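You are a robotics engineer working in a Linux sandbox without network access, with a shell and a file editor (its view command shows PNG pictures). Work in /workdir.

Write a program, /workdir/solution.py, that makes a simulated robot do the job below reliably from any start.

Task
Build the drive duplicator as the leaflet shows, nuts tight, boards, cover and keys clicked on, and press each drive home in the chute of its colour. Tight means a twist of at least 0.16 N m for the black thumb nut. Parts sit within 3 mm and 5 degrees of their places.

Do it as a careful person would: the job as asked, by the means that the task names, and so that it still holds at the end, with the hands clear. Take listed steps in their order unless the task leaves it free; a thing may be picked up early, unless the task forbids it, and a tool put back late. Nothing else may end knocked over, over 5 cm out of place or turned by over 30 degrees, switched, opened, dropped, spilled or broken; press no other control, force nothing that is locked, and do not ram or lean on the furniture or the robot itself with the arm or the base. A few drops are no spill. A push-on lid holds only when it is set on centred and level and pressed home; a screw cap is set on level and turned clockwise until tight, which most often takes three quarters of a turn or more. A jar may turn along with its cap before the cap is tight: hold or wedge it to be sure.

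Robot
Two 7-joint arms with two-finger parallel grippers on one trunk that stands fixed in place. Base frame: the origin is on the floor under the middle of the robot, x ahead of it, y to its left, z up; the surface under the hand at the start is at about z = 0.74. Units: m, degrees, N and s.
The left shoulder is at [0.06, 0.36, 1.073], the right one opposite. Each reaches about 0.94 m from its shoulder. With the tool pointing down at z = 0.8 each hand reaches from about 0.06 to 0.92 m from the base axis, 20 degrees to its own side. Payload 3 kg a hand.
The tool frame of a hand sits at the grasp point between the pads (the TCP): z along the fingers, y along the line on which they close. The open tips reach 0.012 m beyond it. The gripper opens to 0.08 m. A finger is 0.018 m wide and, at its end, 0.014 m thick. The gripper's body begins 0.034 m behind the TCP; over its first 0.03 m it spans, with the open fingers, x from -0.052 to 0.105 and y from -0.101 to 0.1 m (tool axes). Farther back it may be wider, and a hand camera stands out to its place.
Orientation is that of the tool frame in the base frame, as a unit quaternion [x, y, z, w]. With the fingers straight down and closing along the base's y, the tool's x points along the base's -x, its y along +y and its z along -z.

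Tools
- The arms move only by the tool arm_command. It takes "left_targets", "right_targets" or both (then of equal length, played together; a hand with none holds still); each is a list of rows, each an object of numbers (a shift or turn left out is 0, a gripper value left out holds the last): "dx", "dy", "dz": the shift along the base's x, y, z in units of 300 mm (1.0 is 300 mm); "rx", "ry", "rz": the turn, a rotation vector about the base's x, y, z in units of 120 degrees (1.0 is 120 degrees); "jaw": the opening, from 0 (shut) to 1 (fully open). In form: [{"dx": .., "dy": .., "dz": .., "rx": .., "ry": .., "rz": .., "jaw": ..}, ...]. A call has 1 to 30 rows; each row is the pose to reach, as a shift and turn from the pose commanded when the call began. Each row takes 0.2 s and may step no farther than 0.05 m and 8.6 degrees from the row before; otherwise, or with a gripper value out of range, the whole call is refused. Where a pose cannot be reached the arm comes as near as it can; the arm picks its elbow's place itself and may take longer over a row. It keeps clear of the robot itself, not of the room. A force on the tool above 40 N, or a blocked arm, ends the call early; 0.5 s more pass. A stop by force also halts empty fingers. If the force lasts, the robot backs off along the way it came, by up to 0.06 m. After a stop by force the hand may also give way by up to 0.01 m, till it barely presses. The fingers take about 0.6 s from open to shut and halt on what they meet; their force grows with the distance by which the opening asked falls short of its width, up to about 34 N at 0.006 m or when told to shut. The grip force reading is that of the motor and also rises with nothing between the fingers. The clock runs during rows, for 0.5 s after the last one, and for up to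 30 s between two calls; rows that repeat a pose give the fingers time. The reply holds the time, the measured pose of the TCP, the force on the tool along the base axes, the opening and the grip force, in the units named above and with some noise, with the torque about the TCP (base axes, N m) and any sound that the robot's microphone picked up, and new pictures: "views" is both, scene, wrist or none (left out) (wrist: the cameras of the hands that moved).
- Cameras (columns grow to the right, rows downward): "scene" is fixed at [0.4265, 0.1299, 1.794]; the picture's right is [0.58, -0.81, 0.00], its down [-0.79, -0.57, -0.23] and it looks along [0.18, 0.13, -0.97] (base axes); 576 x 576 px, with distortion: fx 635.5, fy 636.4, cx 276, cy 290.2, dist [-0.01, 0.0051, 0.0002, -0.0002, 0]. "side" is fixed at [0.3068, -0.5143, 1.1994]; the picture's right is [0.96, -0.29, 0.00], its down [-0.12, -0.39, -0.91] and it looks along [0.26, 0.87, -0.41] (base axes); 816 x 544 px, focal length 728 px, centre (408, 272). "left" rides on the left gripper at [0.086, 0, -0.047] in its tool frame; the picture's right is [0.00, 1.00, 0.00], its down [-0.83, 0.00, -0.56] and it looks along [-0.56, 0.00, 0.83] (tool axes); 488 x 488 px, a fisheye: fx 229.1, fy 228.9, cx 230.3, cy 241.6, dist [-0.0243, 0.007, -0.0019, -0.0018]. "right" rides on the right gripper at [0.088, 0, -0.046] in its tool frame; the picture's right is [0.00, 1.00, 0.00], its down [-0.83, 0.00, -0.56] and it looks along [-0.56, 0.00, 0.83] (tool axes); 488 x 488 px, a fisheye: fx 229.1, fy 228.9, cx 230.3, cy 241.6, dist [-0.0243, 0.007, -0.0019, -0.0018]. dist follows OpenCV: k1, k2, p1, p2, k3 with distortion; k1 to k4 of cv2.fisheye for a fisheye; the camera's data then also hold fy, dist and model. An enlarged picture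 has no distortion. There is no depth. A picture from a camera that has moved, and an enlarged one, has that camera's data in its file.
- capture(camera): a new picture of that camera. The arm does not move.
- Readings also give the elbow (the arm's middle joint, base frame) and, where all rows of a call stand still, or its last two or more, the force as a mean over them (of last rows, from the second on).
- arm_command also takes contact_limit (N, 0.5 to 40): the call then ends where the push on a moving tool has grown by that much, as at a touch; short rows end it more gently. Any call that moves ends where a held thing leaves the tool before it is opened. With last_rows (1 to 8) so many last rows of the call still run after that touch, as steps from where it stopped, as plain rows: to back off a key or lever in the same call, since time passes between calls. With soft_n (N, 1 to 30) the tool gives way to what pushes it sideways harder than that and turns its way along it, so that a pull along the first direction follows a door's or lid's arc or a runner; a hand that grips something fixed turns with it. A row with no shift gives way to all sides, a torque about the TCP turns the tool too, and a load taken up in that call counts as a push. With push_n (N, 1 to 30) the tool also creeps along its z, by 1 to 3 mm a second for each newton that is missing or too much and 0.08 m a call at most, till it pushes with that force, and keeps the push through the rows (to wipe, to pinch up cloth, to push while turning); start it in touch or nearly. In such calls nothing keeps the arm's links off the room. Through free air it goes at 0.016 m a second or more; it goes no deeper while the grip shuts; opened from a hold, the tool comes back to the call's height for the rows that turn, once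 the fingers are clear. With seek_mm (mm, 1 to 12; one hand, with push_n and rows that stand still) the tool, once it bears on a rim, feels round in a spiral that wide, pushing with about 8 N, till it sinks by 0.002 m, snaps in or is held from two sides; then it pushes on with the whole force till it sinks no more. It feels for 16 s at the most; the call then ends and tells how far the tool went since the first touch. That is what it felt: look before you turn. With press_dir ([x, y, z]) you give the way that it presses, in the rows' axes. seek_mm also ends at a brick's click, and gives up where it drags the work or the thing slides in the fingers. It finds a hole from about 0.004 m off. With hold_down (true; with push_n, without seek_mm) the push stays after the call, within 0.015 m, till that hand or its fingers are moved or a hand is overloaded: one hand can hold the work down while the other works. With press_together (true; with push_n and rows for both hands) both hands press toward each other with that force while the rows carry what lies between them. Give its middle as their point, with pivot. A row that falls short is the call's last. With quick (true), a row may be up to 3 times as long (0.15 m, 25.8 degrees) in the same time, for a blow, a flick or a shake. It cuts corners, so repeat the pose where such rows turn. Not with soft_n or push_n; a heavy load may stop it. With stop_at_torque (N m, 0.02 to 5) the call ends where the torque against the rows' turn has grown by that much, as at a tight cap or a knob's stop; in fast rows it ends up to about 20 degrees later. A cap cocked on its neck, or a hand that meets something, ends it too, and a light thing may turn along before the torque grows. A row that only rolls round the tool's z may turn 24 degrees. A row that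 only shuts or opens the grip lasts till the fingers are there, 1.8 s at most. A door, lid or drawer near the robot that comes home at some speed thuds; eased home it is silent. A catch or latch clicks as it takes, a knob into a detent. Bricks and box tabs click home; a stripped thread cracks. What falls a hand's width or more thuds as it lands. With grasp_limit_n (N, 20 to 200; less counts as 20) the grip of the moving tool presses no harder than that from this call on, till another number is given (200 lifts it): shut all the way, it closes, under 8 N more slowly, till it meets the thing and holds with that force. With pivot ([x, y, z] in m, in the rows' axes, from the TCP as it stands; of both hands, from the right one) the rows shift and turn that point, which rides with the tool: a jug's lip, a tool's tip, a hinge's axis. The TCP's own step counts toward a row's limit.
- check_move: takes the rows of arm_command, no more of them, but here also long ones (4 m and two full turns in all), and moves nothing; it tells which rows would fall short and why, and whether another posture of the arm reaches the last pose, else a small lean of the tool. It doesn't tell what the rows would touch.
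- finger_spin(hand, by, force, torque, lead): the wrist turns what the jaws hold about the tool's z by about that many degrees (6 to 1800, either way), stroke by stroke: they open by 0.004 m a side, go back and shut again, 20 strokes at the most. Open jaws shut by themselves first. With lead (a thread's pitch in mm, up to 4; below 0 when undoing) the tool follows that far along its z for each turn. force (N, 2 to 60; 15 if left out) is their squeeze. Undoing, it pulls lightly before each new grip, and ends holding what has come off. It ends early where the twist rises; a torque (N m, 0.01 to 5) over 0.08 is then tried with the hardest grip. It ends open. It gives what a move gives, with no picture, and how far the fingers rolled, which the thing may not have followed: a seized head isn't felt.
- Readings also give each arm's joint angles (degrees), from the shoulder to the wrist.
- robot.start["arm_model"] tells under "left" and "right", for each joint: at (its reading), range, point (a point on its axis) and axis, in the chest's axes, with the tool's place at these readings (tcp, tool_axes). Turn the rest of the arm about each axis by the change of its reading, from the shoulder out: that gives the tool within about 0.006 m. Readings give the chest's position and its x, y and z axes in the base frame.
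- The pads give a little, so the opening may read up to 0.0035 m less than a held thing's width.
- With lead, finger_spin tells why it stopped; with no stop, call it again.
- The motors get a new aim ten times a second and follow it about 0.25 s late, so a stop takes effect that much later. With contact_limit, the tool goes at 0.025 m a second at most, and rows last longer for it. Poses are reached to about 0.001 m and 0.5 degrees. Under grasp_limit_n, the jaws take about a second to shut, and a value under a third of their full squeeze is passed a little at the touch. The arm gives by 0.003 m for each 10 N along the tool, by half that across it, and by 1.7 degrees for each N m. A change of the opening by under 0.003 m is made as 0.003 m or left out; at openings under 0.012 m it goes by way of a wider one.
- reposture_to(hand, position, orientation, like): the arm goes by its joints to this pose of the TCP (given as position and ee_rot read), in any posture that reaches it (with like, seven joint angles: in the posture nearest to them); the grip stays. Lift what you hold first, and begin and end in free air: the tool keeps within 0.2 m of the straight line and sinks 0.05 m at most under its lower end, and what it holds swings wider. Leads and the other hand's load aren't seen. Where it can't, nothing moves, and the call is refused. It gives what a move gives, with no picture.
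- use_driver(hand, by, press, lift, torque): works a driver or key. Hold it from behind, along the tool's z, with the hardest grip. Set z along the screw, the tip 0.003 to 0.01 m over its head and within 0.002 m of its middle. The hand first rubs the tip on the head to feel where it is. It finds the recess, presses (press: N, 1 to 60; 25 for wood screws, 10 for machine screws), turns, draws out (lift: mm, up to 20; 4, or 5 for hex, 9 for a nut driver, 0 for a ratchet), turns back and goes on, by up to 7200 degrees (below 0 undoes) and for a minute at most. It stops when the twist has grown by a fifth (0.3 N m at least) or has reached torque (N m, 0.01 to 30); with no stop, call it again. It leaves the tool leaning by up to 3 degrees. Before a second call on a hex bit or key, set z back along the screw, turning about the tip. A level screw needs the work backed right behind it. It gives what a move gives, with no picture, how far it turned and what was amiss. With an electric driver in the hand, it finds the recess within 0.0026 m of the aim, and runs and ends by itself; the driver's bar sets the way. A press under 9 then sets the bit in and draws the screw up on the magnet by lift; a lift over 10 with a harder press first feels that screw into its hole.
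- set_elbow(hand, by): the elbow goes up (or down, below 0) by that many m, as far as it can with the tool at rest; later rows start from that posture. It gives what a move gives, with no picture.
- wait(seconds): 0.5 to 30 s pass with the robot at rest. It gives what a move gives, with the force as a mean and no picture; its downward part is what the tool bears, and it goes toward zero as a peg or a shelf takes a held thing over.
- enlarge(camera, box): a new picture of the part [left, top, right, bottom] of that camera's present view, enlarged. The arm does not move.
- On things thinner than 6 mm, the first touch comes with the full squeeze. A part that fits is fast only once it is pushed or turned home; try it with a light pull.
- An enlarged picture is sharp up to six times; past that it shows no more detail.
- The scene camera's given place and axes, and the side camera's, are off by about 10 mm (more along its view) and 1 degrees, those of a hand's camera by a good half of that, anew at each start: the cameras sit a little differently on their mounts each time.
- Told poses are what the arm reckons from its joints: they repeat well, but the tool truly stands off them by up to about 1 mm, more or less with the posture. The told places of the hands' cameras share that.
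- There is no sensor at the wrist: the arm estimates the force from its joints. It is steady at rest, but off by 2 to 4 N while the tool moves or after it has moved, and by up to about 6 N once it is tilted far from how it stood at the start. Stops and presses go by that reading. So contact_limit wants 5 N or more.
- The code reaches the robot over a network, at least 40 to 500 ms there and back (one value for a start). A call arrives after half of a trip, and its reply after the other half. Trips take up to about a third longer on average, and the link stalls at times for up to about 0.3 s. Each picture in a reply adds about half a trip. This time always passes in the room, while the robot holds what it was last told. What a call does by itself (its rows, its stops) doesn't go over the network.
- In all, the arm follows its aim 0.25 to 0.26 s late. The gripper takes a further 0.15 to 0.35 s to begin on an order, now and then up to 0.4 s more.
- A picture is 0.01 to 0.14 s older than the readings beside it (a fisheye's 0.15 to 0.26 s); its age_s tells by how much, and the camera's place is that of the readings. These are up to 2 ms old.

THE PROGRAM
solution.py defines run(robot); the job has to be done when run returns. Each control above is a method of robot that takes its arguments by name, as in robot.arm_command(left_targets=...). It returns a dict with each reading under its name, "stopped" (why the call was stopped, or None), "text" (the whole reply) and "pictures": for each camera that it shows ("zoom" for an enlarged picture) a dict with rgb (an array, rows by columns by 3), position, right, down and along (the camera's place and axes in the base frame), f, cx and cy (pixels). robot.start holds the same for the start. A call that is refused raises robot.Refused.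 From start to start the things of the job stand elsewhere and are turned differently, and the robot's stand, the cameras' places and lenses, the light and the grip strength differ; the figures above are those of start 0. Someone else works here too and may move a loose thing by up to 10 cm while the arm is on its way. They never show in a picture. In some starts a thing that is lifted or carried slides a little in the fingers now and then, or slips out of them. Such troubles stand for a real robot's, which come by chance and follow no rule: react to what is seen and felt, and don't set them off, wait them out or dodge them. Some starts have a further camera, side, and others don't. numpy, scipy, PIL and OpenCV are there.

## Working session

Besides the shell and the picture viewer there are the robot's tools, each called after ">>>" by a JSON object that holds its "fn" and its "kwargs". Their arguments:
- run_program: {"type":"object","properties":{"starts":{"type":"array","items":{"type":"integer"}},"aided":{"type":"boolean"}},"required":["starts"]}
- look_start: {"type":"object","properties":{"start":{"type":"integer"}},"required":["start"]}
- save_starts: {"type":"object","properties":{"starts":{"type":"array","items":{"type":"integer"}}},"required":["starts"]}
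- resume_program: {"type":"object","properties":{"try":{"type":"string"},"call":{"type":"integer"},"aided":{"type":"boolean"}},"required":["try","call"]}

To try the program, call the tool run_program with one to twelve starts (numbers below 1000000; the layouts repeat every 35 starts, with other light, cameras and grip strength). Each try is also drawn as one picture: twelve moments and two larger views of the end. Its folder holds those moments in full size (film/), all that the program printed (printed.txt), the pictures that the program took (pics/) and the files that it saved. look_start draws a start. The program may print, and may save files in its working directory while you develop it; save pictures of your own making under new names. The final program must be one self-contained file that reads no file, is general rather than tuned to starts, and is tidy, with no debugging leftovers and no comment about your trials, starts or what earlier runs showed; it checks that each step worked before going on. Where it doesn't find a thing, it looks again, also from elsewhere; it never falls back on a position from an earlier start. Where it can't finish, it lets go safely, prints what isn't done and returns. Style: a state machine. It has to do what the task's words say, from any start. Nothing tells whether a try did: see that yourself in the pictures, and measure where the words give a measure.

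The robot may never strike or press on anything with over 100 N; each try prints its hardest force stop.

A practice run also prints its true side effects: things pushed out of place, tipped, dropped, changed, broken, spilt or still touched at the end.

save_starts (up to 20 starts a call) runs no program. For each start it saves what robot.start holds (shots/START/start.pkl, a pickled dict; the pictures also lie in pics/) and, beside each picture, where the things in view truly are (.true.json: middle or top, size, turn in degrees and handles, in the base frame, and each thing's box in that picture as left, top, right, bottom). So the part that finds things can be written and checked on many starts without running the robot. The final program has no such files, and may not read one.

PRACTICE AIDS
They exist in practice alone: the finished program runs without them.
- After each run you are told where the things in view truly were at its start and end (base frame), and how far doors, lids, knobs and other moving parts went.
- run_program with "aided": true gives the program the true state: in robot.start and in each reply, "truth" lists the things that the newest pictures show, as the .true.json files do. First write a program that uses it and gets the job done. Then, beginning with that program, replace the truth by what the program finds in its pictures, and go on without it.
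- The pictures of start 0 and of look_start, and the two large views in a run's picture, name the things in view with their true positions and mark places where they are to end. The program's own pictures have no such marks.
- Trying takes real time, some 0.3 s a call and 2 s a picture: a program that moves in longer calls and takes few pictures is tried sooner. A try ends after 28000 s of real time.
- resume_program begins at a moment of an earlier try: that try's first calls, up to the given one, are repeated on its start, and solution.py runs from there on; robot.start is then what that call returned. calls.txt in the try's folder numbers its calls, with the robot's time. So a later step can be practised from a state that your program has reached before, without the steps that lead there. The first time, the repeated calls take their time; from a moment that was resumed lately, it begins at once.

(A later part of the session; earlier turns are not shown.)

```bash
cd /workdir && cat src/a_core.py src/d_fit.py; cat dev/hooks.py dev/e10.py
```

```text
import contextlib
import copy
import functools
import math
import re

import cv2
import numpy as np
from scipy.optimize import least_squares
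from scipy.spatial import cKDTree
from scipy.spatial.distance import cdist
from scipy.spatial.transform import Rotation

cv2.setNumThreads(1)

MM = 0.001
HANDS = ("left", "right")
UP = np.array([0.0, 0.0, 1.0])
TABLE = 0.74
NO_POINTS = np.zeros((0, 3))
OPEN = 80 * MM
TONES = np.array([[0.3, 0.5, 0.2], [0.6, -0.6, 0], [0.25, 0.25, -0.5]], np.float32)
PLATE_TONES = np.array([5.18, -0.03, -0.03])


# ---------------------------------------------------------------- poses

def pose(p=(0, 0, 0), R=None):
    T = np.eye(4)
    T[:3, 3] = p
    if R is not None:
        T[:3, :3] = R
    return T


def place(x=0.0, y=0.0, z=0.0, yaw=0.0):
    """An upright pose, given in mm and degrees."""
    return pose(np.array([x, y, z]) * MM, rot_z(yaw))


def rot(v):
    return cv2.Rodrigues(np.asarray(v, float))[0]


def rot_x(deg):
    return rot([math.radians(deg), 0, 0])


def rot_y(deg):
    return rot([0, math.radians(deg), 0])


def rot_z(deg):
    return rot([0, 0, math.radians(deg)])


def rotvec(R):
    return Rotation.from_matrix(R[:3, :3]).as_rotvec()


def inv(T):
    return pose(-T[:3, :3].T @ T[:3, 3], T[:3, :3].T)


def apply(T, points):
    return np.asarray(points, float) @ T[:3, :3].T + T[:3, 3]


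def shifted(T, d):
    return pose(T[:3, 3] + d, T[:3, :3])


def yaw_of(T):
    return math.degrees(math.atan2(T[1, 0] - T[0, 1], T[0, 0] + T[1, 1]))


def wrap(deg):
    return (deg + 180) % 360 - 180


def unit(v):
    return v / (np.linalg.norm(v, axis=-1, keepdims=True) + 1e-12)


def angle_between(A, B):
    return math.degrees(np.linalg.norm(rotvec(A[:3, :3].T @ B[:3, :3])))


def blend(A, B, s):
    turn = rotvec(B[:3, :3] @ A[:3, :3].T)
    return pose(A[:3, 3] + s * (B[:3, 3] - A[:3, 3]), rot(s * turn) @ A[:3, :3])


DOWN = np.diag([-1.0, 1.0, -1.0])


def tool_down(yaw, pitch=0.0):
    """Fingers down, turned by yaw; a positive pitch swings the tips away from the camera's side."""
    return rot_z(yaw) @ rot_y(-pitch) @ DOWN


# ---------------------------------------------------------------- pictures

class View:
    """A picture with its camera. T is the camera's pose in the base frame."""

    def __init__(self, picture):
        self.rgb = np.ascontiguousarray(picture["rgb"])
        axes = np.array([picture["right"], picture["down"], picture["along"]], float).T
        u, _, vt = np.linalg.svd(axes)
        self.told = pose(picture["position"], u @ vt)
        self.T = self.told.copy()
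        self.f = np.array([picture["f"], picture.get("fy", picture["f"])], float)
        self.c = np.array([picture["cx"], picture["cy"]], float)
        self.model = picture.get("model")
        self.dist = np.array(picture["dist"], float) if self.model else None
        self.size = np.array(self.rgb.shape[1::-1])
        self.screens, self.mask, self.grey = [], None, PLATE_TONES

    def pixels(self, q):
        """Pixels of points that are given in the camera's frame."""
        q = np.asarray(q, float)
        if self.model == "fisheye":
            r = np.hypot(q[..., 0], q[..., 1]) + 1e-12
            t = np.arctan2(r, q[..., 2])
            k = self.dist
            s = t * t
            xy = q[..., :2] * (t * (1 + s * (k[0] + s * (k[1] + s * (k[2] + s * k[3])))) / r)[..., None]
        else:
            xy = q[..., :2] / np.maximum(q[..., 2:], 1e-6)
            if self.model:
                k1, k2, p1, p2, k3 = self.dist
                x, y = xy[..., 0], xy[..., 1]
                s = np.minimum(x * x + y * y, 4.0)
                g = 1 + s * (k1 + s * (k2 + s * k3))
                xy = np.stack([x * g + 2 * p1 * x * y + p2 * (s + 2 * x * x),
                               y * g + p1 * (s + 2 * y * y) + 2 * p2 * x * y], -1)
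        return xy * self.f + self.c

    def project(self, points):
        return self.pixels((np.asarray(points, float) - self.T[:3, 3]) @ self.T[:3, :3])

    def rays(self, uv):
        """Directions in the base frame along which these pixels look."""
        xy = (np.asarray(uv, float) - self.c) / self.f
        if self.model == "fisheye":
            r = np.linalg.norm(xy, axis=-1, keepdims=True) + 1e-12
            t, k = r.copy(), self.dist
            for _ in range(8):
                s = t * t
                t = r / (1 + s * (k[0] + s * (k[1] + s * (k[2] + s * k[3]))))
            q = np.concatenate([xy / r * np.sin(t), np.cos(t)], -1)
        else:
            q = np.concatenate([xy, np.ones_like(xy[..., :1])], -1)
            for _ in range(4 if self.model else 0):
                q[..., :2] += xy - (self.pixels(q) - self.c) / self.f
        return unit(q) @ self.T[:3, :3].T

    def on_plane(self, uv, z):
        d = self.rays(uv)
        return self.T[:3, 3] + d * ((z - self.T[2, 3]) / d[..., 2])[..., None]

    def inside(self, uv, margin=2):
        return np.all((uv >= margin) & (uv <= self.size - 1 - margin), -1)
# ---------------------------------------------------------------- fitting a shape to the edges in pictures

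def tones(rgb):
    """Brightness and two colour channels in which a step counts alike in light and in shade."""
    return cv2.transform(np.log(rgb.astype(np.float32) + 14), TONES)


def total(image):
    return cv2.transform(image, np.ones((1, image.shape[2]), np.float32))


def sample(image, uv):
    flat = np.ascontiguousarray(uv, np.float32).reshape(-1, uv.shape[-2] if uv.ndim > 2 else 1, 2)
    parts = [cv2.remap(image, flat[i:i + 30000], None, cv2.INTER_LINEAR, borderMode=cv2.BORDER_REPLICATE)
             for i in range(0, len(flat), 30000)]
    return np.concatenate(parts).reshape(uv.shape[:-1] + image.shape[2:])


@functools.lru_cache(maxsize=14)
def smoothed(view, sigma):
    return tones(cv2.GaussianBlur(view.rgb.astype(np.float32), (0, 0), sigma))


def directions(image, faint):
    """The direction of the edge in each pixel, as cosine and sine of twice its angle, short where it is faint."""
    gx, gy = (cv2.Sobel(image, cv2.CV_32F, *order, scale=1 / 8) for order in ((1, 0), (0, 1)))
    a, b = total(gx * gx - gy * gy), 2 * total(gx * gy)
    length = cv2.magnitude(a, b) + np.float32(faint ** 2)
    return cv2.merge([a / length, b / length])


@functools.lru_cache(maxsize=8)
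def edge_directions(view, sigma):
    return directions(smoothed(view, sigma), 0.03 / sigma)


class Outline:
    """The edge points of a shape at the pose T that one view shows, less those behind other things."""

    def __init__(self, view, shape, T, screens=(), most=420):
        eye = view.T[:3, 3]
        index, points = shape.visible(apply(inv(T), eye))
        world = apply(T, points)
        uv = view.project(world)
        step = view.project(world + 0.2 * MM * shape.along[index] @ T[:3, :3].T) - uv
        scale = view.f[0] * MM / np.linalg.norm(world - eye, axis=1)
        keep = view.inside(uv, 4) & (np.linalg.norm(step, axis=1) > 0.05 * scale)
        keep &= (world - eye) @ view.T[:3, 2] > 0
        for other, at, grow in list(screens) + view.screens:
            back = inv(at)
            keep[keep] = ~other.hides(apply(back, world[keep]), apply(back, eye), grow)
        keep = np.flatnonzero(keep)
        if len(keep) > most:
            keep = keep[np.linspace(0, len(keep) - 1, most).astype(int)]
        self.view, self.index, self.points, self.uv = view, index[keep], points[keep], uv[keep]
        self.weight = shape.weight[self.index]
        self.along = unit(step[keep])
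        self.normal = self.along[:, ::-1] * [1, -1]
        self.scale = float(np.median(scale[keep])) if len(keep) else 1.0

    def steps(self, reach):
        """The strength of the picture's steps across each edge point, up to reach pixels to either side."""
        gap = max(0.5, reach / 14)
        image = smoothed(self.view, 0.7 if gap < 1 else 1.4)
        offsets = np.arange(-math.ceil(reach / gap) - 2, math.ceil(reach / gap) + 3) * gap
        line = self.uv[:, None] + offsets[:, None] * self.normal[:, None]
        wide = np.clip(0.3 * self.scale, 1.0, 2.0)
        profile = sum(sample(image, line + k * wide * self.along[:, None]) for k in (-1, 0, 1)) / 3
        return offsets[2:-2], np.linalg.norm(profile[:, 3:-1] + 0.5 * profile[:, 4:]
                                             - profile[:, 1:-3] - 0.5 * profile[:, :-4], axis=2) / (2 * gap)

    def match(self, reach):
        """Finds the step nearest to each edge point; a point without one gets no trust."""
        offsets, strength = self.steps(reach)
        floor = 1.5 * np.percentile(strength, 30) + 0.004
        peak = np.zeros(strength.shape, bool)
        peak[:, 1:-1] = (strength[:, 1:-1] >= strength[:, :-2]) & (strength[:, 1:-1] > strength[:, 2:])
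        clear = np.maximum(strength - floor, 0)
        merit = peak * clear / (clear + 0.05) * np.exp(-1.2 * (offsets / reach) ** 2)
        k = np.clip(merit.argmax(1), 1, len(offsets) - 2)
        n = np.arange(len(k))
        before, at, after = strength[n, k - 1], strength[n, k], strength[n, k + 1]
        fine = np.clip(0.5 * (before - after) / np.minimum(before - 2 * at + after, -1e-9), -0.5, 0.5)
        self.reach, self.offset = reach, offsets[k] + fine * (offsets[1] - offsets[0])
        self.found = self.uv + self.offset[:, None] * self.normal
        self.trust = (merit[n, k] > 0) * clear[n, k] / (clear[n, k] + 0.012)
        return self

    def misses(self, T):
        return np.sum((self.view.project(apply(T, self.points)) - self.found) * self.normal, 1)

    def support(self):
        """The share of the edge points that have a step in the picture right on them."""
        near = np.abs(self.offset) < 0.7 + 0.25 * self.scale
        return float(np.sum(self.weight * near * np.minimum(1, 2 * self.trust))), float(np.sum(self.weight))


def twist(x):
    """The pose for a shift in mm and a turn in degrees."""
    return pose(np.asarray(x[:3]) * MM, rot(np.radians(x[3:6])))


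def untwist(T):
    return np.r_[T[:3, 3] / MM, np.degrees(rotvec(T))]


def adjust(sights, x, spread, reaches, screens=()):
    """Changes the numbers x until in each sight (view, shape, placing) the shape lies on the view's edges.

    placing(x, view) gives the shape's pose, spread how far each number may be from nought, and reaches how
    far (mm) each round looks for an edge. Gives the numbers and the share of the edges that were found."""
    stiff = np.diag(1 / np.asarray(spread, float) ** 2)
    for reach in tuple(reaches) + (None,):
        outlines = [(Outline(view, shape, placing(x, view), screens), placing) for view, shape, placing in sights]
        outlines = [(o.match(max(2.0, (reach or 0.5) * o.scale)), placing) for o, placing in outlines
                    if len(o.index) >= 8]
        if not outlines:
            return x, 0.0
        for _ in range(3 if reach else 0):
            normal, pull = stiff.copy(), stiff @ x
            for o, placing in outlines:
                r = o.misses(placing(x, o.view))
                J = np.stack([o.misses(placing(x + 0.02 * e, o.view)) - r for e in np.eye(len(x))], 1) / 0.02
                w = o.weight * o.trust / (1 + (r / (0.3 * o.reach)) ** 2) ** 2
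                w *= min(1.0, 24 / len(r)) / (0.25 ** 2 + (0.06 * o.scale) ** 2)
                normal += J.T @ (J * w[:, None])
                pull += J.T @ (w * r)
            x = x - np.linalg.solve(normal, pull)
    found, sought = np.sum([o.support() for o, _ in outlines], 0)
    return x, found / sought


def fit(views, shape, T, spread, reaches=(2.0, 1.0, 0.5, 0.4), screens=(), prior=None):
    """The shape's pose, sought from T on, and its share of edges found.

    spread tells how far it may be from prior, in mm and degrees along the shape's own axes."""
    pivot, back = pose(shape.middle), pose(-shape.middle)
    frame = (T if prior is None else prior) @ pivot
    sights = [(view, shape, lambda x, _: frame @ twist(x) @ back) for view in views]
    x, support = adjust(sights, untwist(inv(frame) @ T @ pivot), spread, reaches, screens)
    return frame @ twist(x) @ back, support


def lattice(axes, reach, step):
    """Shifts of up to reach mm along two axes."""
    n = np.arange(-round(reach / step), round(reach / step) + 1) * step * MM
    return np.stack(np.meshgrid(n, n), -1).reshape(-1, 2) @ np.asarray(axes, float)


def sweep(views, shape, poses, shifts, screens=(), count=3):
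    """Tries each pose at each shift, and gives the few at which the pictures' edges run most like the shape's."""
    found = []
    for T in poses:
        score, weight = np.zeros(len(shifts)), 1e-6
        for view in views:
            o = Outline(view, shape, T, screens, 200)
            if len(o.index) < 8:
                continue
            sigma = 0.7 if o.scale < 2 else 1.4 if o.scale < 5 else 2.8
            world = apply(T, o.points)
            slope = np.stack([view.project(world + 2 * MM * e) - o.uv for e in np.eye(3)], 1) / (2 * MM)
            edges = sample(edge_directions(view, sigma), o.uv[:, None] + shifts @ slope)
            x, y = o.normal.T
            score += np.einsum("nkc,nc->k", edges, np.stack([x * x - y * y, 2 * x * y], 1) * o.weight[:, None])
            weight += o.weight.sum()
        found.append((score.max() / weight, shifted(T, shifts[score.argmax()])))
    return [T for _, T in sorted(found, key=lambda f: -f[0])[:count]]


def best_fit(views, shape, poses, spread, reaches=(1.5, 1.0, 0.5, 0.4), screens=()):
    return max((fit(views, shape, T, spread, reaches, screens) for T in poses), key=lambda found: found[1])

import pickle, time, os
NAMES={'duplicator base':BASE,'orange drive chute':ORANGE_CHUTE,'teal drive chute':TEAL_CHUTE,'clamp bar':CLAMP,'connector board':CONNECTOR,'target drive':ORANGE_DRIVE,'source drive':TEAL_DRIVE,'black thumb nut':NUT,'switch board':SWITCH,'display module':DISPLAY,'switch cover':COVER,'white key cap':WHITE_KEY,'red key cap':RED_KEY,'yellow key cap':YELLOW_KEY}
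def things_of(tr): return [Thing(NAMES[t['name']],pose([*t['centre'][:2],t['foot_top_z'][0]],rot_z(t['yaw']))) for t in tr if t['name'] in NAMES]
class DEV:
    n=0; calls=0; tag='x'; truth={}; log=open('log.txt','w'); t0=time.time(); seen=[]; keep=True; survey=False
def note(*a):
    print(*[np.round(x,2) if isinstance(x,np.ndarray) else ('%.2f'%x if isinstance(x,float) else x) for x in a],file=DEV.log,flush=True)
def extra(r):
    return ' | '.join(l for l in r['text'].split('\n') if l.strip() and not l.startswith(('left_','right_','chest','clock','left joints','right joints','stops so','hardest','stopped in')))
_call=Hand.call
def call(self,control,**a):
    try: r=_call(self,control,**a)
    except Trouble as e:
        note('   REFUSED',control,str(e)[:200]); raise
    DEV.calls+=1
    if 'truth' in r: DEV.seen=r['truth']
    if control not in('enlarge','capture','wait') and (DEV.tag!='tighten' or extra(r) or r['stopped']):
        o={k:v for k,v in a.items() if k not in('hand','position','orientation','like') and 'targets' not in k}
        note('   #%d %.1f %s %s'%(DEV.calls,r['clock'],self.name[0],control[:4]),o or '',np.round(self.pose[:3,3]*1000,1),'F',np.round(self.read('ft_force'),1),'w%.1f'%(self.width*1000),'g%.0f'%self.read('gripper_force'),extra(r)[:400],*(['STOP:',r['stopped'][:90]] if r['stopped'] else []))
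    return r
Hand.call=call
_view=Hand.view
def view(self,picture):
    v=_view(self,picture); v.n=DEV.n
    if DEV.keep and (DEV.tag!='survey' or DEV.survey):
        pic=dict(picture); pic['rgb']=cv2.imencode('.webp',np.ascontiguousarray(pic['rgb']),[cv2.IMWRITE_WEBP_QUALITY,101 if DEV.keep=='exact' else 97])[1]
        pickle.dump(dict(tag=DEV.tag,cam=self.name,pic=pic,fix=self.fix,tool=v.tool,w=self.width,truth=DEV.seen,screens=[(s is PALM,T,g) for s,T,g in v.screens]),open('p%03d_%s.pkl'%(DEV.n,DEV.tag),'wb'))
    DEV.n+=1
    return v
Hand.view=view

def true_pose(kind,T):
    c=[t for t in DEV.seen if NAMES.get(t['name']) is kind]
    if not c: return None
    m=apply(T,kind.shape.middle); t=min(c,key=lambda t:np.linalg.norm(np.subtract(t['centre'],m)))
    d=(np.r_[t['centre'][:2],t['foot_top_z'][0]]-np.r_[m[:2],T[2,3]])/MM
    y=0. if kind.round else min((wrap(t['yaw']-yaw_of(T)+u) for u in kind.turns),key=abs)
    return 'true-est %s y%.1f foot%.1f'%(np.round(d,1),y,(t['foot_top_z'][0]-TABLE)/MM)
def report(self,what,T,*a):
    note(' ',what,*a,true_pose(self.plan.thing.kind,T) or '',*(['base',true_pose(BASE,self.cell.base.T)] if what=='align' else []))
Job.report=report
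def _wrap(name):
    f=getattr(Job,name)
    def g(self,*a):
        DEV.tag=name
        if name=='sight':
            p=self.plan; note('==',p.thing.kind.name,'->',self.seat.name if self.seat else 'spot',p.hand.name,'cost',float(p.cost),'w',p.grip.width*1e3,'at',(p.grip.T[:3,3]/MM).round(0),'z',p.grip.T[:3,2],'askew',round(angle_between(p.grip.T,p.grip.first)),'call',DEV.calls,'pic',DEV.n,'t %.0f'%(time.time()-DEV.t0))
        try: return f(self,*a)
        except Trouble as e:
            note('!! TROUBLE in',name,':',e); raise
    g.__name__=name
    setattr(Job,name,g)
for _n in ('survey','choose','sight','pick','carry','set_down','align','insert','tighten','inspect','press','recover','put_aside','let_go','seat_part','review','finish','resurvey'):
    if hasattr(Job,_n): _wrap(_n)

import hashlib
KINDS={k.name:k for k in NAMES.values()}
def cache_file(st):
    return '/workdir/dev/cache/%s.pkl'%hashlib.md5(repr(np.round(np.r_[st['left_position'],st['right_position'],st['pictures']['scene']['position']],3).tolist()).encode()).hexdigest()[:10]
def cached_survey():
    _survey=Cell.survey
    def survey(self):
        st=self.hands[0].robot.start
        f=cache_file(st)
        if not os.path.exists(f):
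            _survey(self)
            pickle.dump(dict(things=[(t.kind.name,t.T) for t in [self.base]+self.things],clutter=self.clutter,wall=self.wall,hands=[(h.fix,h.grey) for h in self.hands]),open(f,'wb'))
            return
        C=pickle.load(open(f,'rb')); self.base,*self.things=[Thing(KINDS[n],T) for n,T in C['things']]
        self.clutter,self.wall,self.surveyed=C['clutter'],C['wall'],True
        for h,(h.fix,h.grey) in zip(self.hands,C['hands']): pass
    Cell.survey=survey
def in_base(kind,T):
    b=[t for t in DEV.seen if 'base' in t['name']]; c=[t for t in DEV.seen if NAMES.get(t['name']) is kind]
    if not b or not c: return ''
    t=min(c,key=lambda t:np.linalg.norm(np.subtract(t['centre'],T[:3,3]))); B=pose([*b[0]['centre'][:2],TABLE],rot_z(b[0]['yaw']))
    return 'inB %s y%.1f'%(np.round(apply(inv(B),[*t['centre'][:2],t['foot_top_z'][0]])/MM,1),wrap(t['yaw']-b[0]['yaw']))
def report(self,what,T,*a):
    k=self.thing.kind
    note(' ',what,*a,true_pose(k,T) or '',*(['base',true_pose(BASE,self.cell.base.T)] if what in('align','spin') else [in_base(k,T)] if what!='sight' else []))
Job.report=report

def spin(self,turned,stroke,held,tw,lag,end):
    more=[]
    if turned>2040:
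        DEV.seen=self.hand.call("enlarge",camera=self.hand.name,box=[130,200,330,400]).get("truth",[])
        more=[[t["yaw"] for t in DEV.seen if "base" in t["name"]],[(t["yaw"],t["foot_top_z"][0]) for t in DEV.seen if ("nut" in t["name"] or "clamp" in t["name"]) and np.linalg.norm(np.subtract(t["centre"],end[:3,3]))<0.03]]
    note('  spin',turned,stroke,'held',float(held),'tw %.3f'%tw,'lag',float(lag),*more)
Job.spin=spin
cached_survey()
```

```bash
cd /workdir && cat src/h_find.py src/e_arm.py; cat dev/sm.sh dev/lg.sh
```

```text
# ---------------------------------------------------------------- searching the table for a shape

BINS = 12


def clear_of_hand(view, uv):
    """Which of these pixels show the table, not the hand."""
    if view.mask is None:
        view.mask = np.ones(view.rgb.shape[:2], np.uint8)
        for shape, T, _ in view.screens:
            corners = apply(inv(view.T) @ T, shape.solids[0].corners)
            lines = np.linspace(corners[:, None], corners[None], 9).reshape(-1, 3)
            seen = view.pixels(lines[lines[:, 2] > 0.2 * np.linalg.norm(lines, axis=1)])
            if len(seen) and (shape is FINGER or not view.model):
                cv2.fillConvexPoly(view.mask, cv2.convexHull(seen.astype(np.int32)), 0)
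        view.mask = cv2.erode(view.mask, np.ones((9, 9), np.uint8), borderValue=0)
    return sample(view.mask, uv) * view.inside(uv) > 0


def edge_maps(views, height, low, high, cell):
    """For each direction, how clearly an edge crosses each cell of a level plane, and where that plane is seen."""
    x, y = (np.arange(a, b, cell) for a, b in zip(low, high))
    maps, seen = np.zeros((BINS, len(x), len(y)), np.float32), np.zeros((len(x), len(y)), bool)
    for view in views:
        rim = np.array([(u, v) for u in (0, 0.5, 1) for v in (0, 0.5, 1)]) * view.size
        rays = view.rays(rim)
        rays[:, 2] = np.minimum(rays[:, 2], -0.1)
        ends = (view.T[:3, 3] + rays * (height - view.T[2, 3]) / rays[:, 2:])[:, :2]
        (i0, j0), (i1, j1) = (np.clip((f(ends, 0) - low) / cell, 0, seen.shape).astype(int) for f in (np.min, np.max))
        if min(i1 - i0, j1 - j0) < 8:
            continue
        uv = np.float32(view.project(np.stack(np.broadcast_arrays(x[i0:i1, None], y[j0:j1], height), -1)))
        valid = cv2.erode(clear_of_hand(view, uv).astype(np.uint8), np.ones((3, 3), np.uint8)) > 0
        blur = 0.5 * cell * view.f[0] / (view.T[2, 3] - height)
        flat = sample(smoothed(view, 0.7 if blur < 1 else 1.4 if blur < 2 else 2.8), uv)
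        edges = directions(flat, 0.014) * valid[..., None]
        clearness = total(edges * edges) + 1e-9
        for k, angle in enumerate(np.arange(BINS) * 2 * np.pi / BINS):
            along = np.maximum(0, edges @ np.float32([-math.cos(angle), math.sin(angle)]))
            np.maximum(maps[k, i0:i1, j0:j1], along * along * along / clearness, out=maps[k, i0:i1, j0:j1])
        seen[i0:i1, j0:j1] |= valid
    return maps, seen


def candidates(views, kind, foot, low, high, count):
    """The likeliest poses of a kind, by the rims of its top, within the corners low and high."""
    shape = kind.shape
    top = np.flatnonzero((shape.a[:, 2] - shape.b[:, 2] > 0.9) & (np.abs(shape.point[:, 2] - kind.top) < 4 * MM))
    top = top[np.linspace(0, len(top) - 1, 56).astype(int)]
    normal = shape.b[top, :2]
    points = shape.point[top, :2] + normal * shape.radius[top, None]
    radius = np.linalg.norm(points, axis=1).max()
    cell = 0.65 * MM + radius / 60
    edge = math.ceil(radius / cell) + 1
    low = np.asarray(low) - edge * cell
    maps, seen = edge_maps(views, foot + kind.top, low, np.asarray(high) + edge * cell, cell)
    crowd = cv2.blur(maps.mean(0), (9, 9))
    for edges in maps:
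        edges[:] = np.where(seen, cv2.GaussianBlur(edges, (0, 0), 0.7) - crowd, 0.15)
    n, m = np.array(seen.shape) - 2 * edge
    best, turn = np.full((n, m), -1.0, np.float32), np.zeros((n, m))
    for yaw in [0] if kind.round else np.linspace(0, 180, round(2 * radius / cell), endpoint=False):
        R = rot_z(yaw)[:2, :2]
        bins = np.round((np.degrees(np.arctan2(normal[:, 1], normal[:, 0])) + yaw) * BINS / 180).astype(int) % BINS
        score = np.zeros((n, m), np.float32)
        for k, (i, j) in zip(bins, edge + np.round(points @ R.T / cell).astype(int)):
            score += maps[k][i:i + n, j:j + m]
        turn[score > best] = yaw
        best = np.maximum(best, score)
    peaks = np.argwhere((best >= cv2.dilate(best, np.ones((9, 9), np.uint8))) & (best > 0.2 * len(top)))
    peaks = peaks[np.argsort(-best[tuple(peaks.T)])[:count]]
    return [(pose((*(low + (p + edge) * cell), foot), rot_z(turn[tuple(p)])), best[tuple(p)] / len(top)) for p in peaks]


def colours(view, kind, paint, T):
    """The tones of a patch of paint, or None where the view doesn't show it."""
    eye = apply(inv(T), view.T[:3, 3])
    uv = view.project(apply(T, paint.points))
    shown = clear_of_hand(view, uv) & (unit(eye - paint.points)[:, 2] > 0.2)
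    shown &= ~kind.shape.hides(paint.points, eye, -0.8 * MM)
    return tones(sample(view.rgb, uv[None, shown]))[0] - view.grey if shown.mean() > 0.5 else None


def likeness(views, kind, T):
    """How well a kind's colours agree with the pictures, from 0 to 1. The best view counts, since others may glare."""
    matches = []
    for paint in kind.paints:
        found = [tones for tones in (colours(view, kind, paint, T) for view in views) if tones is not None]
        if found:
            matches.append(max(map(paint.agreement, found)))
    return np.mean(matches) if matches else 0.0


def showing(views, shape, T):
    """Those of the views that show some of the shape."""
    points = apply(T, np.vstack([shape.corners, shape.middle]))
    return [view for view in views if view.inside(view.project(points)).any()]


def alike(kind, A, B, distance=4 * MM, angle=6):
    """Whether two poses are about the same for a thing of this kind."""
    return np.linalg.norm(A[:3, 3] - B[:3, 3]) < distance and (
        kind.round or min(angle_between(A @ place(yaw=turn), B) for turn in kind.turns) < angle)


def appraise(sets, kind, T):
    """How well the sets of pictures, each taken from one place, bear out a kind near the pose T; and its pose."""
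    shape, fits = kind.shape, []
    spread = (3, 3, 3, 1, 1, 3) if shape is DRIVE else (3, 3, 0.7, 0.3, 0.3, 3)
    for views in sorted(sets, key=lambda views: np.linalg.norm(views[0].T[:3, 3] - T[:3, 3]))[:3]:
        views = showing(views, shape, T)
        if any(clear_of_hand(view, view.project(apply(T, [kind.top * UP])))[0] for view in views):
            rough, = sweep(views, shape, [T], lattice(np.eye(3)[:2], 4, 1))
            found, support = fit(views, shape, rough, spread, (1.5, 1.0, 0.7))
            fits.append((support * likeness(views, kind, found) ** 0.7, found))
    if not fits:
        return 0.0, T
    fits.sort(key=lambda found: -found[0])
    return np.mean([score for score, _ in fits[:2]]), fits[0][1]


def search(sets, kinds, low, high, count=6):
    """Sightings (score, kind, pose) of these kinds, which have one shape, between the corners low and high."""
    shape, sightings, tried = kinds[0].shape, [], []
    everywhere = [view for views in sets for view in views]
    for views in sets:
        below, reach = views[0].T[:2, 3], 0.85 * (views[0].T[2, 3] - TABLE)
        near, far = np.maximum(low, below - reach), np.minimum(high, below + reach)
        if np.any(far - near < 0.02):
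            continue
        for T, _ in candidates(views, kinds[0], TABLE + 4 * MM * (shape is DRIVE), near, far, count):
            if any(alike(kinds[0], T, other, 2 * MM, 2) for other in tried):
                continue
            tried.append(T)
            for kind in kinds:
                for turned in [T @ place(yaw=yaw) for yaw in (HALF if len(kind.turns) == 1 else (0,))]:
                    if likeness(showing(everywhere, shape, T), kind, turned) > 0.3:
                        score, found = appraise(sets, kind, turned)
                        sightings.append((score, kind, found))
    return sightings


def overlap(kind, T, other, at):
    """Whether two things at these poses would stand in each other."""
    return any(np.mean(box_room(apply(inv(B) @ A, a.skin), b.low, b.high) < 0) > 0.3
               for a, A, b, B in ((kind.shape, T, other.shape, at), (other.shape, at, kind.shape, T)))


def choose(sightings, wanted, taken=()):
    """The best sightings, as many of each kind as the list wanted names. Small things give way to large ones."""
    wanted, chosen = list(wanted), []
    for score, kind, T in sorted(sightings, key=lambda s: -s[0] - 2 * np.ptp(s[1].shape.corners, axis=0).max()):
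        if score > 0.3 and kind in wanted and not any(overlap(kind, T, other.kind, other.T)
                                                      for other in chosen + list(taken)):
            wanted.remove(kind)
            chosen.append(Thing(kind, T))
    return chosen


def stereo(views, things):
    """Points above the table, apart from these things, in whole pictures that were taken side by side."""
    first = views[0]
    known = np.zeros(first.rgb.shape[:2], np.uint8)
    for thing in things:
        for solid in thing.kind.shape.solids:
            hull = cv2.convexHull(first.project(apply(thing.T, solid.corners)).astype(np.int32))
            cv2.fillConvexPoly(known, hull, 1)
    uv = np.stack(np.meshgrid(*(np.arange(0, n, 2.0) for n in first.size)), -1)
    rays, eye = first.rays(uv), first.T[:3, 3]
    valid = (rays[..., 2] < -0.55) & ((rays @ first.tool[:3, :3]) @ (0.2, 0, 1) > 0.1) & clear_of_hand(first, uv)
    valid &= cv2.dilate(known, np.ones((13, 13), np.uint8))[::2, ::2] == 0
    rays /= -np.minimum(rays[..., 2:], -0.4)
    fine = np.float32(np.stack(np.meshgrid(*(np.arange(n) / 8 for n in first.size)), -1))

    def power(image):
        return cv2.blur(total(image * image), (7, 7))[::2, ::2]

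    own, *rest = (image - cv2.GaussianBlur(image, (0, 0), 3) for image in (smoothed(view, 0.7) for view in views))
    detail = power(own)
    drops = 1 / np.linspace(1 / (eye[2] - TABLE + 0.04), 1 / (eye[2] - TABLE - 0.22), 80)
    costs = np.zeros((len(drops), *detail.shape), np.float32)
    for cost, drop in zip(costs, drops):
        for view, image in zip(views[1:], rest):
            seen = sample(image, sample(np.float32(view.project(eye + drop * rays[::4, ::4])), fine))
            cost += power(own - seen) / (detail + 2e-4) / len(rest)
    best = np.clip(costs.argmin(0), 3, len(drops) - 4)
    far, before, at, after, near = (np.take_along_axis(costs, best[None] + k, 0)[0] for k in (-3, -1, 0, 1, 3))
    for k in range(-4, 5):
        np.put_along_axis(costs, np.clip(best[None] + k, 0, len(drops) - 1), 9, 0)
    valid &= (detail > 4e-4) & (at < 0.5) & (np.minimum(far, near) > at + 0.12) & (costs.min(0) > 1.5 * at + 0.08)
    level = best + np.clip(0.5 * (before - after) / np.maximum(before - 2 * at + after, 1e-6), -1, 1)
    points = eye + rays[valid] * np.interp(level[valid], np.arange(len(drops)), drops)[:, None]
    return points[points[:, 2] > TABLE + 8 * MM]


def columns(clouds, things):
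    """Short posts under those points which two of the clouds agree on and none of these things explain."""
    points = np.vstack(clouds)
    witnesses = sum(cKDTree(cloud).query(points, distance_upper_bound=0.02)[0] < 1 for cloud in clouds)
    points = points[(witnesses > 1) & (cKDTree(points).query_ball_point(points, 7 * MM, return_length=True) >= 8)]
    for thing in things:
        points = points[box_room(apply(inv(thing.T), points), thing.kind.shape.low, thing.kind.shape.high) > 10 * MM]
    cells = np.unique(np.round((points - TABLE * UP) / (7 * MM)), axis=0)
    cells = np.unique(np.vstack([cells, cells - (0, 0, 3), cells - (0, 0, 6)]), axis=0)
    return cells[cells[:, 2] > 0] * 7 * MM + TABLE * UP


def left_edge(wholes):
    """The y of the first long straight line on the left, where the mat ends before the wall, or None."""
    low, cell = np.array([0.62, 0.46]), 2 * MM
    maps, seen = edge_maps(wholes, TABLE, low, (0.9, 0.8), cell)
    share = maps[BINS // 2].sum(0) / np.maximum(seen.sum(0), 40)
    return low[1] + cell * np.argmax(share > 0.75) if share.max() > 0.75 else None


def calibrate(sets, wholes, guess):
    """Finds the error of the camera's mount from sets of pictures of the base and whole ones of the open fingers.

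    Gives it together with the base's pose and the share of edges found."""
    spread = np.array([30, 30, 0.5, 0.1, 0.1, 10, 8, 8, 8, 0.8, 0.8, 0.8])
    seen = []
    for views in sets:
        for view in views:
            view.T = view.told
        for T, _ in candidates(views, BASE, TABLE, guess[:2, 3] - 0.04, guess[:2, 3] + 0.04, 1):
            sight = unit(T[:3, 3] - views[0].T[:3, 3])
            poses = [shifted(T @ place(yaw=half + yaw), depth * MM * sight)
                     for half in HALF for yaw in (-1, 0, 1) for depth in range(-15, 16, 5)]
            poses = sweep(views, BASE.shape, poses, lattice(np.eye(3)[:2], 5, 1))
            seen.append((views[0], *best_fit(views, BASE.shape, poses, (3, 3, 4, 1, 1, 1))))
    if len(seen) < 3:
        return np.eye(4), guess, 0.0
    frame = max(seen, key=lambda found: found[2])[1]
    frame = pose((*frame[:2, 3], TABLE), rot_z(yaw_of(frame)))

    def base(x, view):
        return view.told @ inv(view.told @ twist(x[6:])) @ frame @ twist(x[:6])

    def pads(x, view):
        return view.told @ inv(view.told @ twist(x[6:])) @ view.tool

    def misses(x):
        return np.concatenate([0.3 * x / spread] + [untwist(inv(T) @ base(x, view)) * (2, 2, 1, 1, 1, 4) * support
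                                                    for view, T, support in seen])

    rough = least_squares(lambda x: misses(x - 1), np.ones(12), loss="soft_l1", diff_step=1e-3).x - 1
    sights = [(view, BASE.shape, base) for views in sets for view in views]
    x, _ = adjust(sights, rough, spread, (1.5, 1, 0.7))
    for view in map(copy.copy, wholes):
        view.T, view.screens = view.told, []
        sights.append((view, PADS, pads))
    x, support = adjust(sights, x, spread, (3, 2, 1.5, 1, 0.7, 0.5, 0.4))
    return twist(x[6:]), frame @ twist(x[:6]), support
# ---------------------------------------------------------------- the arm's joints and links

class Arm:
    """One arm's kinematics. Its methods take and give many postures (rows of seven angles in degrees) at once."""

    def __init__(self, hand, start):
        model = start["arm_model"][hand]
        chest = pose(start["chest position"], np.array(start["chest axes"]).T)
        self.side = 1 if hand == "left" else -1
        self.zero = np.array(model["at"], float)
        self.low, self.high = np.array(model["range"], float).T
        self.axis = unit(np.array(model["axis"]) @ chest[:3, :3].T)
        self.point = apply(chest, model["point"])
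        u, _, vt = np.linalg.svd(np.array(model["tool_axes"]).T)
        self.tool = chest @ pose(model["tcp"], u @ vt)
        self.shoulder = self.point[0]

    def chain(self, q):
        """The joints' places, their axes and the tool's pose."""
        turn = np.radians(np.atleast_2d(q) - self.zero)
        R, p = np.tile(np.eye(3), (len(turn), 1, 1)), np.zeros((len(turn), 3))
        places, axes = [], []
        for axis, point, angle in zip(self.axis, self.point, turn.T[:, :, None, None]):
            places.append(R @ point + p)
            axes.append(R @ axis)
            K = np.cross(np.eye(3), axis)
            R = R @ (np.eye(3) + np.sin(angle) * K + (1 - np.cos(angle)) * (K @ K))
            p = places[-1] - R @ point
        T = np.tile(np.eye(4), (len(turn), 1, 1))
        T[:, :3, :3], T[:, :3, 3] = R, p
        return np.stack(places, 1), np.stack(axes, 1), T @ self.tool

    def solve(self, poses, seed=None):
        """Postures with the elbow up that reach these poses, and by how many degrees they stay off the joints' ends."""
        poses = np.asarray(poses).reshape(-1, 4, 4)
        if seed is None:
            out = poses[:, :3, 3] - 0.21 * poses[:, :3, 2] - self.shoulder
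            bearing = np.degrees(np.arctan2(out[:, 1], out[:, 0]))
            across = poses[:, :3, 1] - poses[:, :3, 2] * (poses[:, 2, 1] / (poses[:, 2, 2] - 1))[:, None]
            yaw = np.degrees(np.arctan2(-across[:, 0], across[:, 1]))
            q = np.tile([0.0, 10, 0, 110, 0, 60, 0], (len(poses), 1))
            q[:, 0], q[:, 6] = -self.side * bearing, wrap(self.side * (yaw - bearing) + 45) - 45
        else:
            q = np.array(np.broadcast_to(seed, (len(poses), 7)), float)
        for _ in range(20):
            places, axes, T = self.chain(q)
            turn = Rotation.from_matrix(poses[:, :3, :3] @ T[:, :3, :3].transpose(0, 2, 1)).as_rotvec()
            miss = np.hstack([poses[:, :3, 3] - T[:, :3, 3], 0.3 * turn])
            if np.abs(miss).max() < 0.02 * MM:
                break
            J = np.concatenate([np.cross(axes, T[:, None, :3, 3] - places), 0.3 * axes], 2)
            inverse = J @ np.linalg.inv(J.transpose(0, 2, 1) @ J + 5e-5 * np.eye(6))
            step = (inverse @ miss[:, :, None])[:, :, 0]
            idle = unit(np.eye(7)[2] - (inverse @ J[:, 2, :, None])[:, :, 0])
            slope = np.sum(idle * SPRINGS * (np.radians(q) + step), 1) / (np.sum(idle ** 2 * SPRINGS, 1) + 0.2)
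            step -= idle * slope[:, None]
            q += np.degrees(step / np.maximum(1, 2.5 * np.abs(step).max(1, keepdims=True)))
            q[:, 3] = np.maximum(q[:, 3], STRETCHED)
        ends = np.minimum(q - self.low, self.high - q)
        ends[:, 3] = np.minimum(ends[:, 3], q[:, 3] - STRETCHED)
        return q, np.where(np.abs(miss).max(1) < 0.5 * MM, ends.min(1), -1.0)

    def spheres(self, q):
        """Centres of the spheres that hold the links from the elbow to the flange; LINK_RADII has their radii."""
        places, axes, T = self.chain(q)
        elbow, wrist, pin = places[:, 3], places[:, 5], axes[:, 3]
        along, bulge = -self.side * axes[:, 4], -self.side * axes[:, 5]
        z = T[:, :3, 2]
        flange = T[:, :3, 3] - 0.207 * z
        return np.stack([elbow + 0.05 * pin, elbow - 0.05 * pin, wrist - 0.3 * along, wrist - 0.22 * along,
                         wrist - 0.17 * along + 0.05 * bulge, wrist - 0.11 * along + 0.085 * bulge,
                         wrist - 0.06 * along + 0.09 * bulge, wrist + 0.075 * bulge, wrist,
                         flange - 0.035 * z, flange + 0.02 * z, flange + 0.07 * z], 1), T


STRETCHED = 28.0
SPRINGS = np.array([0, 0, 1, 0, 0.15, 0, 0])
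LINK_RADII = np.array([60, 60, 65, 65, 50, 40, 42, 60, 60, 52, 52, 52]) * MM
#!/bin/bash
# usage: sm.sh run start : one line per move and trouble
f=/workdir/runs/$(printf %03d $1)_start$2/log.txt
grep -E "^==|TROUBLE|passed its limit|blocked|REFUSED" $f | sed -E "s/ +/ /g; s/\[ /[/g; s/ \]/]/g; s/ z \[[^]]*\]//; s/ call .* pic/ p/; s/ t [0-9]+$//; s/ askew 0//; s/ -> /:/; s/ (board|bar)//g; s/thumb //g" | cut -c1-${3:-110}
#!/bin/bash
# usage: lg.sh run start [from-pattern] [n]
f=$(ls -d /workdir/runs/$(printf %03d $1)_start$2)/log.txt
sed -n "/${3:-==}/,\$p" $f | grep -v -E "repo  .*g[0-9]+ $" | sed -E "s/'contact_limit': 7.0/cl/; s/, 'press_dir': \[0, 0, -1\]//; s/ +/ /g; s/\[ /[/g; s/ \]/]/g" | sed -E "s, STOP: stopped in row [0-9]+ .[a-z]+ hand.: the force on the tool chan.*, CONTACT,; s,true-est,te,g" | head -${4:-60} | cut -c1-${5:-260}
```

```bash
cd /workdir && dev/lg.sh 21 0 "== cover" 150 200 | grep -v -E "^ +#.*(g0 |g3[0-9] )$" | cut -c1-220 | head -120
```

```text
== cover -> cover left cost 8.30 w 39.00 at [-68. 0. 16.] z [0.5 -0. -0.87] askew 0 call 820 pic 241 t 1272
 sight 0.86 0.75 te [0.8 -0.4 -0.1] y-0.3 foot0.0
 #829 1272.9 l repo [586.7 415.2 830.3] F [0.7 1.8 0.9] w0.0 g26 stopped (left hand): the held thing left the tool; the commanded pose is now the measured one STOP: stopped (left hand): the held thing
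!! TROUBLE in carry : the left arm stopped on its way: stopped (left hand): the held thing left the tool; the commanded pose is now the measured one
 #831 1275.4 l arm_ [587. 415.2 884.9] F [-0.5 2. -0.4] w0.0 g26 
== cover -> cover left cost 7.73 w 39.00 at [-68. 0. 16.] z [0.5 -0. -0.87] askew 0 call 857 pic 262 t 1305
 sight 0.67 0.51 te [0.1 -0. -0.3] y-0.2 foot0.0
 align 0.77 0.85 [-0.54 0.41 0.19 0.13 0.68 0.01] te [-0.5 -1.7 -0.2] y0.3 foot46.0 base te [-0.5 -1.5 -0.1] y0.1 foot0.0
 #876 1322.1 l arm_ {cl} [585.2 342.5 774.1] F [-1. 0.9 1.6] w38.6 g34 CONTACT
 touch 6.43 te [0.3 -0.6 -0.1] y-0.2 foot18.0 inB [-0.5 -47. 18.] y0.0
 align 0.72 0.85 [-0.18 0.12 0.02 -0.22 3.81 0.03] te [-0.6 -0.7 -4.1] y0.0 foot42.0 base te [-0.2 -1.3 0.] y0.1 foot0.0
 align 0.71 0.83 [-0.21 0.13 0. -0.18 3.81 0.04] te [-0.2 -1.2 -0.9] y0.0 foot40.0 base te [-0.4 -1.5 0.1] y0.1 foot0.0
 #895 1339.1 l arm_ {cl} [585.9 343.1 774.6] F [-0.2 -0.1 1.3] w38.6 g34 CONTACT
 touch 7.09 te [0.5 -0.3 -0.6] y0.1 foot18.0 inB [-0.5 -47. 18.] y0.0
 #897 1357.8 l arm_ {'push_n': 10, 'seek_mm': 4} [585.7 344.2 773.5] F [-14.1 -1.1 8.4] w38.6 g33 the left tool went since the first touch: [0.0007, 0.0018, -0.0008]
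 seek 6.50 te [-3.6 -1.2 0.] y-3.7 foot18.0 inB [-1.4 -46. 18.] y0.0
 #899 1360.0 l arm_ [589.3 345.5 799.6] F [0.2 0.4 -0.7] w38.6 g34 heard: pop, pop
 align 0.49 0.90 [0.13 1.35 0.09 0.28 3.91 0.63] te [-3.2 -2.3 -0.3] y-3.8 foot44.0 base te [-0.1 -1.5 -0.1] y0.3 foot0.0
 align 0.53 0.70 [5.71 0.25 -0.52 1.28 -17.51 3.03] te [-3.2 -5.2 19.5] y-2.1 foot39.0 base te [-0.5 -1.5 -0.1] y0.1 foot0.0
 align 0.58 0.81 [6.9 0.58 -1.13 2.04 -14.8 3.86] te [-3.1 3.2 -5.3] y-2.6 foot39.0 base te [-0.4 -1.4 0.3] y0.2 foot0.0
 align 0.58 0.81 [8.2 0.78 -1.46 2.71 -12.31 4.72] te [-2.5 4.1 -7.7] y-1.8 foot36.0 base te [-0.5 -1.3 0.3] y0.2 foot0.0
 #932 1391.5 l arm_ {cl} [585.4 347.7 785.8] F [-1.2 0.4 0.2] w38.6 g34 CONTACT
 touch 26.11 te [-1.5 4.1 -5.2] y-0.8 foot32.0 inB [-4.6 -48.8 32.] y-1.0
 #934 1411.5 l arm_ {'push_n': 10, 'seek_mm': 4} [581.6 355.4 767.] F [10.2 -2.9 6.2] w38.6 g35 the left tool went since the first touch: [-0.0043, 0.0076, -0.0054]
 seek 9.78 te [-0.9 8.4 -5.9] y0.3 foot15.0 inB [-17.6 -49.1 15.] y2.0
!! TROUBLE in insert : the cover did not go into its place
 down 0.68 [-2.65 -0.04 -1.14 3.18 12.21 4.3] te [-4.3 0.6 -26.9] y0.2 foot15.0 inB [127. -194.9 15.] y-91.0
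 #1049 1523.8 l arm_ {cl} [506.3 139.1 758.6] F [0.9 1.2 3.] w38.6 g34 CONTACT
== cover -> cover left cost 9.76 w 39.00 at [-68. 0. 16.] z [0.5 0. -0.87] askew 0 call 1052 pic 387 t 1644
 sight 0.66 0.68 
 align 1.00 0.54 [0.26 -0.07 -0.26 0. 0.23 -0.13] te [1. -1. -0.8] y0.0 foot45.0 base te [0.8 -0.5 -0.5] y0.0 foot0.0
 #1069 1554.2 l arm_ {cl} [586.1 342.8 797.8] F [0. 0.4 0.] w38.6 g34 CONTACT
 touch 29.08 te [0.1 -1.2 -0.2] y0.0 foot41.0 inB [0.5 -47.1 41.] y0.0
 align 1.00 0.55 [0.18 -0.07 -0.2 0.21 0.03 0.09] te [1.2 -1.3 -1.] y0.4 foot45.0 base te [0.6 -0.5 -0.4] y-0.0 foot0.0
 #1077 1563.4 l arm_ {cl} [586.2 343. 797.5] F [-1.7 1.8 2.5] w38.6 g34 CONTACT
 touch 29.40 te [0.2 -0.6 -0.4] y-0.2 foot41.0 inB [-0.4 -46. 41.] y0.0
 #1079 1571.5 l arm_ {'push_n': 10, 'seek_mm': 4} [582.3 343.4 774.4] F [-1.5 1.6 2.4] w38.6 g34 the left tool went since the first touch: [-0.004, 0.0005, -0.0229] STOP: stopped in row 2 (left hand):
 seek 10.51 te [0.2 -0.7 -1.6] y0.1 foot21.0 inB [-0.6 -50. 21.] y0.0
 align 1.00 0.65 [-0.15 0.2 0.35 0.42 -2.72 0.62] te [1.2 -0.4 -4.5] y0.6 foot42.0 base te [0.9 0.2 -0.3] y-0.1 foot0.0
 align 1.00 0.62 [-0.48 0.17 0.49 0.28 -2.15 0.64] te [1.5 -0.1 -0.3] y1.0 foot40.0 base te [0.7 -0. -0.] y-0.1 foot0.0
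 #1092 1584.5 l arm_ {cl} [585.3 342. 775.9] F [-1.9 -0.3 0.8] w38.6 g34 CONTACT
 touch 6.81 te [0.6 0.9 0.3] y0.7 foot19.0 inB [-0.4 -46. 19.] y1.0
 #1094 1603.1 l arm_ {'push_n': 10, 'seek_mm': 4} [581.8 344.7 773.7] F [-3.3 1.4 7.6] w38.6 g33 the left tool went since the first touch: [-0.0034, 0.0026, -0.0015]
 seek 7.95 te [0.2 0.8 -1.8] y0.4 foot18.0 inB [-2.5 -47.9 18.] y2.0
!! TROUBLE in insert : the cover did not go into its place
 down 1.00 [-0.69 0.12 0.35 0.31 -2.29 0.42] te [0.5 0.3 -0.7] y-0.3 foot20.0 inB [125.6 -201.9 20.] y-93.0
 #1129 1639.2 l arm_ {cl} [512. 138.5 756.9] F [0.5 0.2 1.9] w38.6 g33 CONTACT
== cover -> cover left cost 10.78 w 39.00 at [-68. 0. 16.] z [0.5 -0. -0.87] askew 0 call 1132 pic 421 t 1825
 sight 0.67 0.77 te [-3. 0. -0.5] y-0.1 foot0.0
 align 0.74 0.86 [-0.28 0.7 2.56 -0.04 1.12 -0.19] te [-0.3 -2.1 0.2] y-0.1 foot45.0 base te [-0.3 -1.4 0.1] y-0.0 foot0.0
 #1150 1686.0 l arm_ {cl} [584.5 344.8 776.1] F [-0.9 1. 1.] w38.6 g35 CONTACT
 touch 6.36 te [0.4 -1.2 1.1] y-0.1 foot19.0 inB [-0.5 -48. 19.] y0.0
 align 0.71 0.84 [1.06 0.1 1.86 -0.35 5.36 0.09] te [-0.5 -1.4 -4.9] y0.3 foot43.0 base te [-0.1 -1.5 0.] y-0.0 foot0.0
 align 0.71 0.83 [1.02 0.1 1.88 -0.34 5.34 0.11] te [-0.7 -0.9 -0.6] y-0.3 foot40.0 base te [-0.1 -1.5 -0.] y-0.0 foot0.0
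 #1169 1704.6 l arm_ {cl} [585.1 343.9 776.8] F [-1.7 0.6 0.3] w38.6 g34 CONTACT
 touch 7.78 te [0.8 -0.8 -0.4] y0.3 foot19.0 inB [0.5 -47.1 19.] y0.0
 #1171 1723.3 l arm_ {'push_n': 10, 'seek_mm': 4} [588.4 344.8 775.2] F [-0.7 9.1 6.4] w38.6 g34 the left tool went since the first touch: [0.003, 0.0005, -0.0005]
 seek 6.96 te [-0.4 -0.9 -0.5] y-0.0 foot18.0 inB [0.4 -49.1 18.] y-3.0
 align 0.71 0.85 [1.26 0.03 1.55 -0.63 5.97 0.38] te [-0.7 -1.4 -0.9] y-0.3 foot43.0 base te [-0.1 -1.6 -0.1] y0.0 foot0.0
 align 0.73 0.85 [1.15 0.01 1.61 -0.63 6.04 0.41] te [0.1 -1.9 -0.5] y0.1 foot40.0 base te [-0.1 -1.6 -0.1] y0.1 foot0.0
 #1190 1739.2 l arm_ {cl} [585.1 344.4 793.5] F [-1.2 1.3 0.1] w38.6 g34 CONTACT
 touch 25.18 te [0.2 -0.1 -0.9] y0.1 foot36.0 inB [-0.5 -47. 36.] y0.0
 #1192 1759.8 l arm_ {'push_n': 10, 'seek_mm': 4} [583.8 350.3 773.2] F [-4.8 -2.5 8.2] w38.6 g34 the left tool went since the first touch: [-0.0013, 0.0058, -0.0021]
 seek 5.70 te [-0.7 0.6 -0.4] y0.0 foot17.0 inB [-7.6 -48.7 17.] y0.0
!! TROUBLE in insert : the cover did not go into its place
 down 0.61 [3.29 0.04 3.59 -0.8 24.6 0.63] te [2.2 0.6 -21.8] y-0.7 foot20.0 inB [124.7 -200.8 20.] y-94.0
 #1305 1869.7 l arm_ {cl} [512.7 139.9 759.7] F [-1.6 0.7 2.3] w38.6 g34 CONTACT
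== cover -> cover left cost 12.82 w 39.00 at [-68. 0. 16.] z [0.5 0. -0.87] askew 0 call 1308 pic 534 t 2153
 sight 0.65 0.67 te [0.6 -0.9 -0.6] y-0.5 foot0.0
 align 0.99 0.66 [0.93 0.04 -0.15 0.6 0.46 0.22] te [1.3 -0.4 -0.8] y0.6 foot44.0 base te [0.7 -0.2 -0.5] y-0.0 foot0.0
 align 1.00 0.69 [0.96 -0.07 -0.29 0.37 0.79 0.39] te [1.5 -0.8 -0.1] y0.1 foot40.0 base te [0.7 -0.5 -0.5] y-0.1 foot0.0
 #1330 1904.1 l arm_ {cl} [585. 341. 775.9] F [-1. 1.2 -1.4] w38.6 g34 CONTACT
 touch 7.48 te [0. -0.6 -0.7] y-0.3 foot19.0 inB [0.5 -47.1 19.] y0.0
 align 1.00 0.68 [0.82 -0.06 0.17 0.26 -1.17 0.24] te [1.5 -0.7 -2.9] y-0.4 foot42.0 base te [0.9 -0.3 -0.1] y-0.1 foot0.0
```

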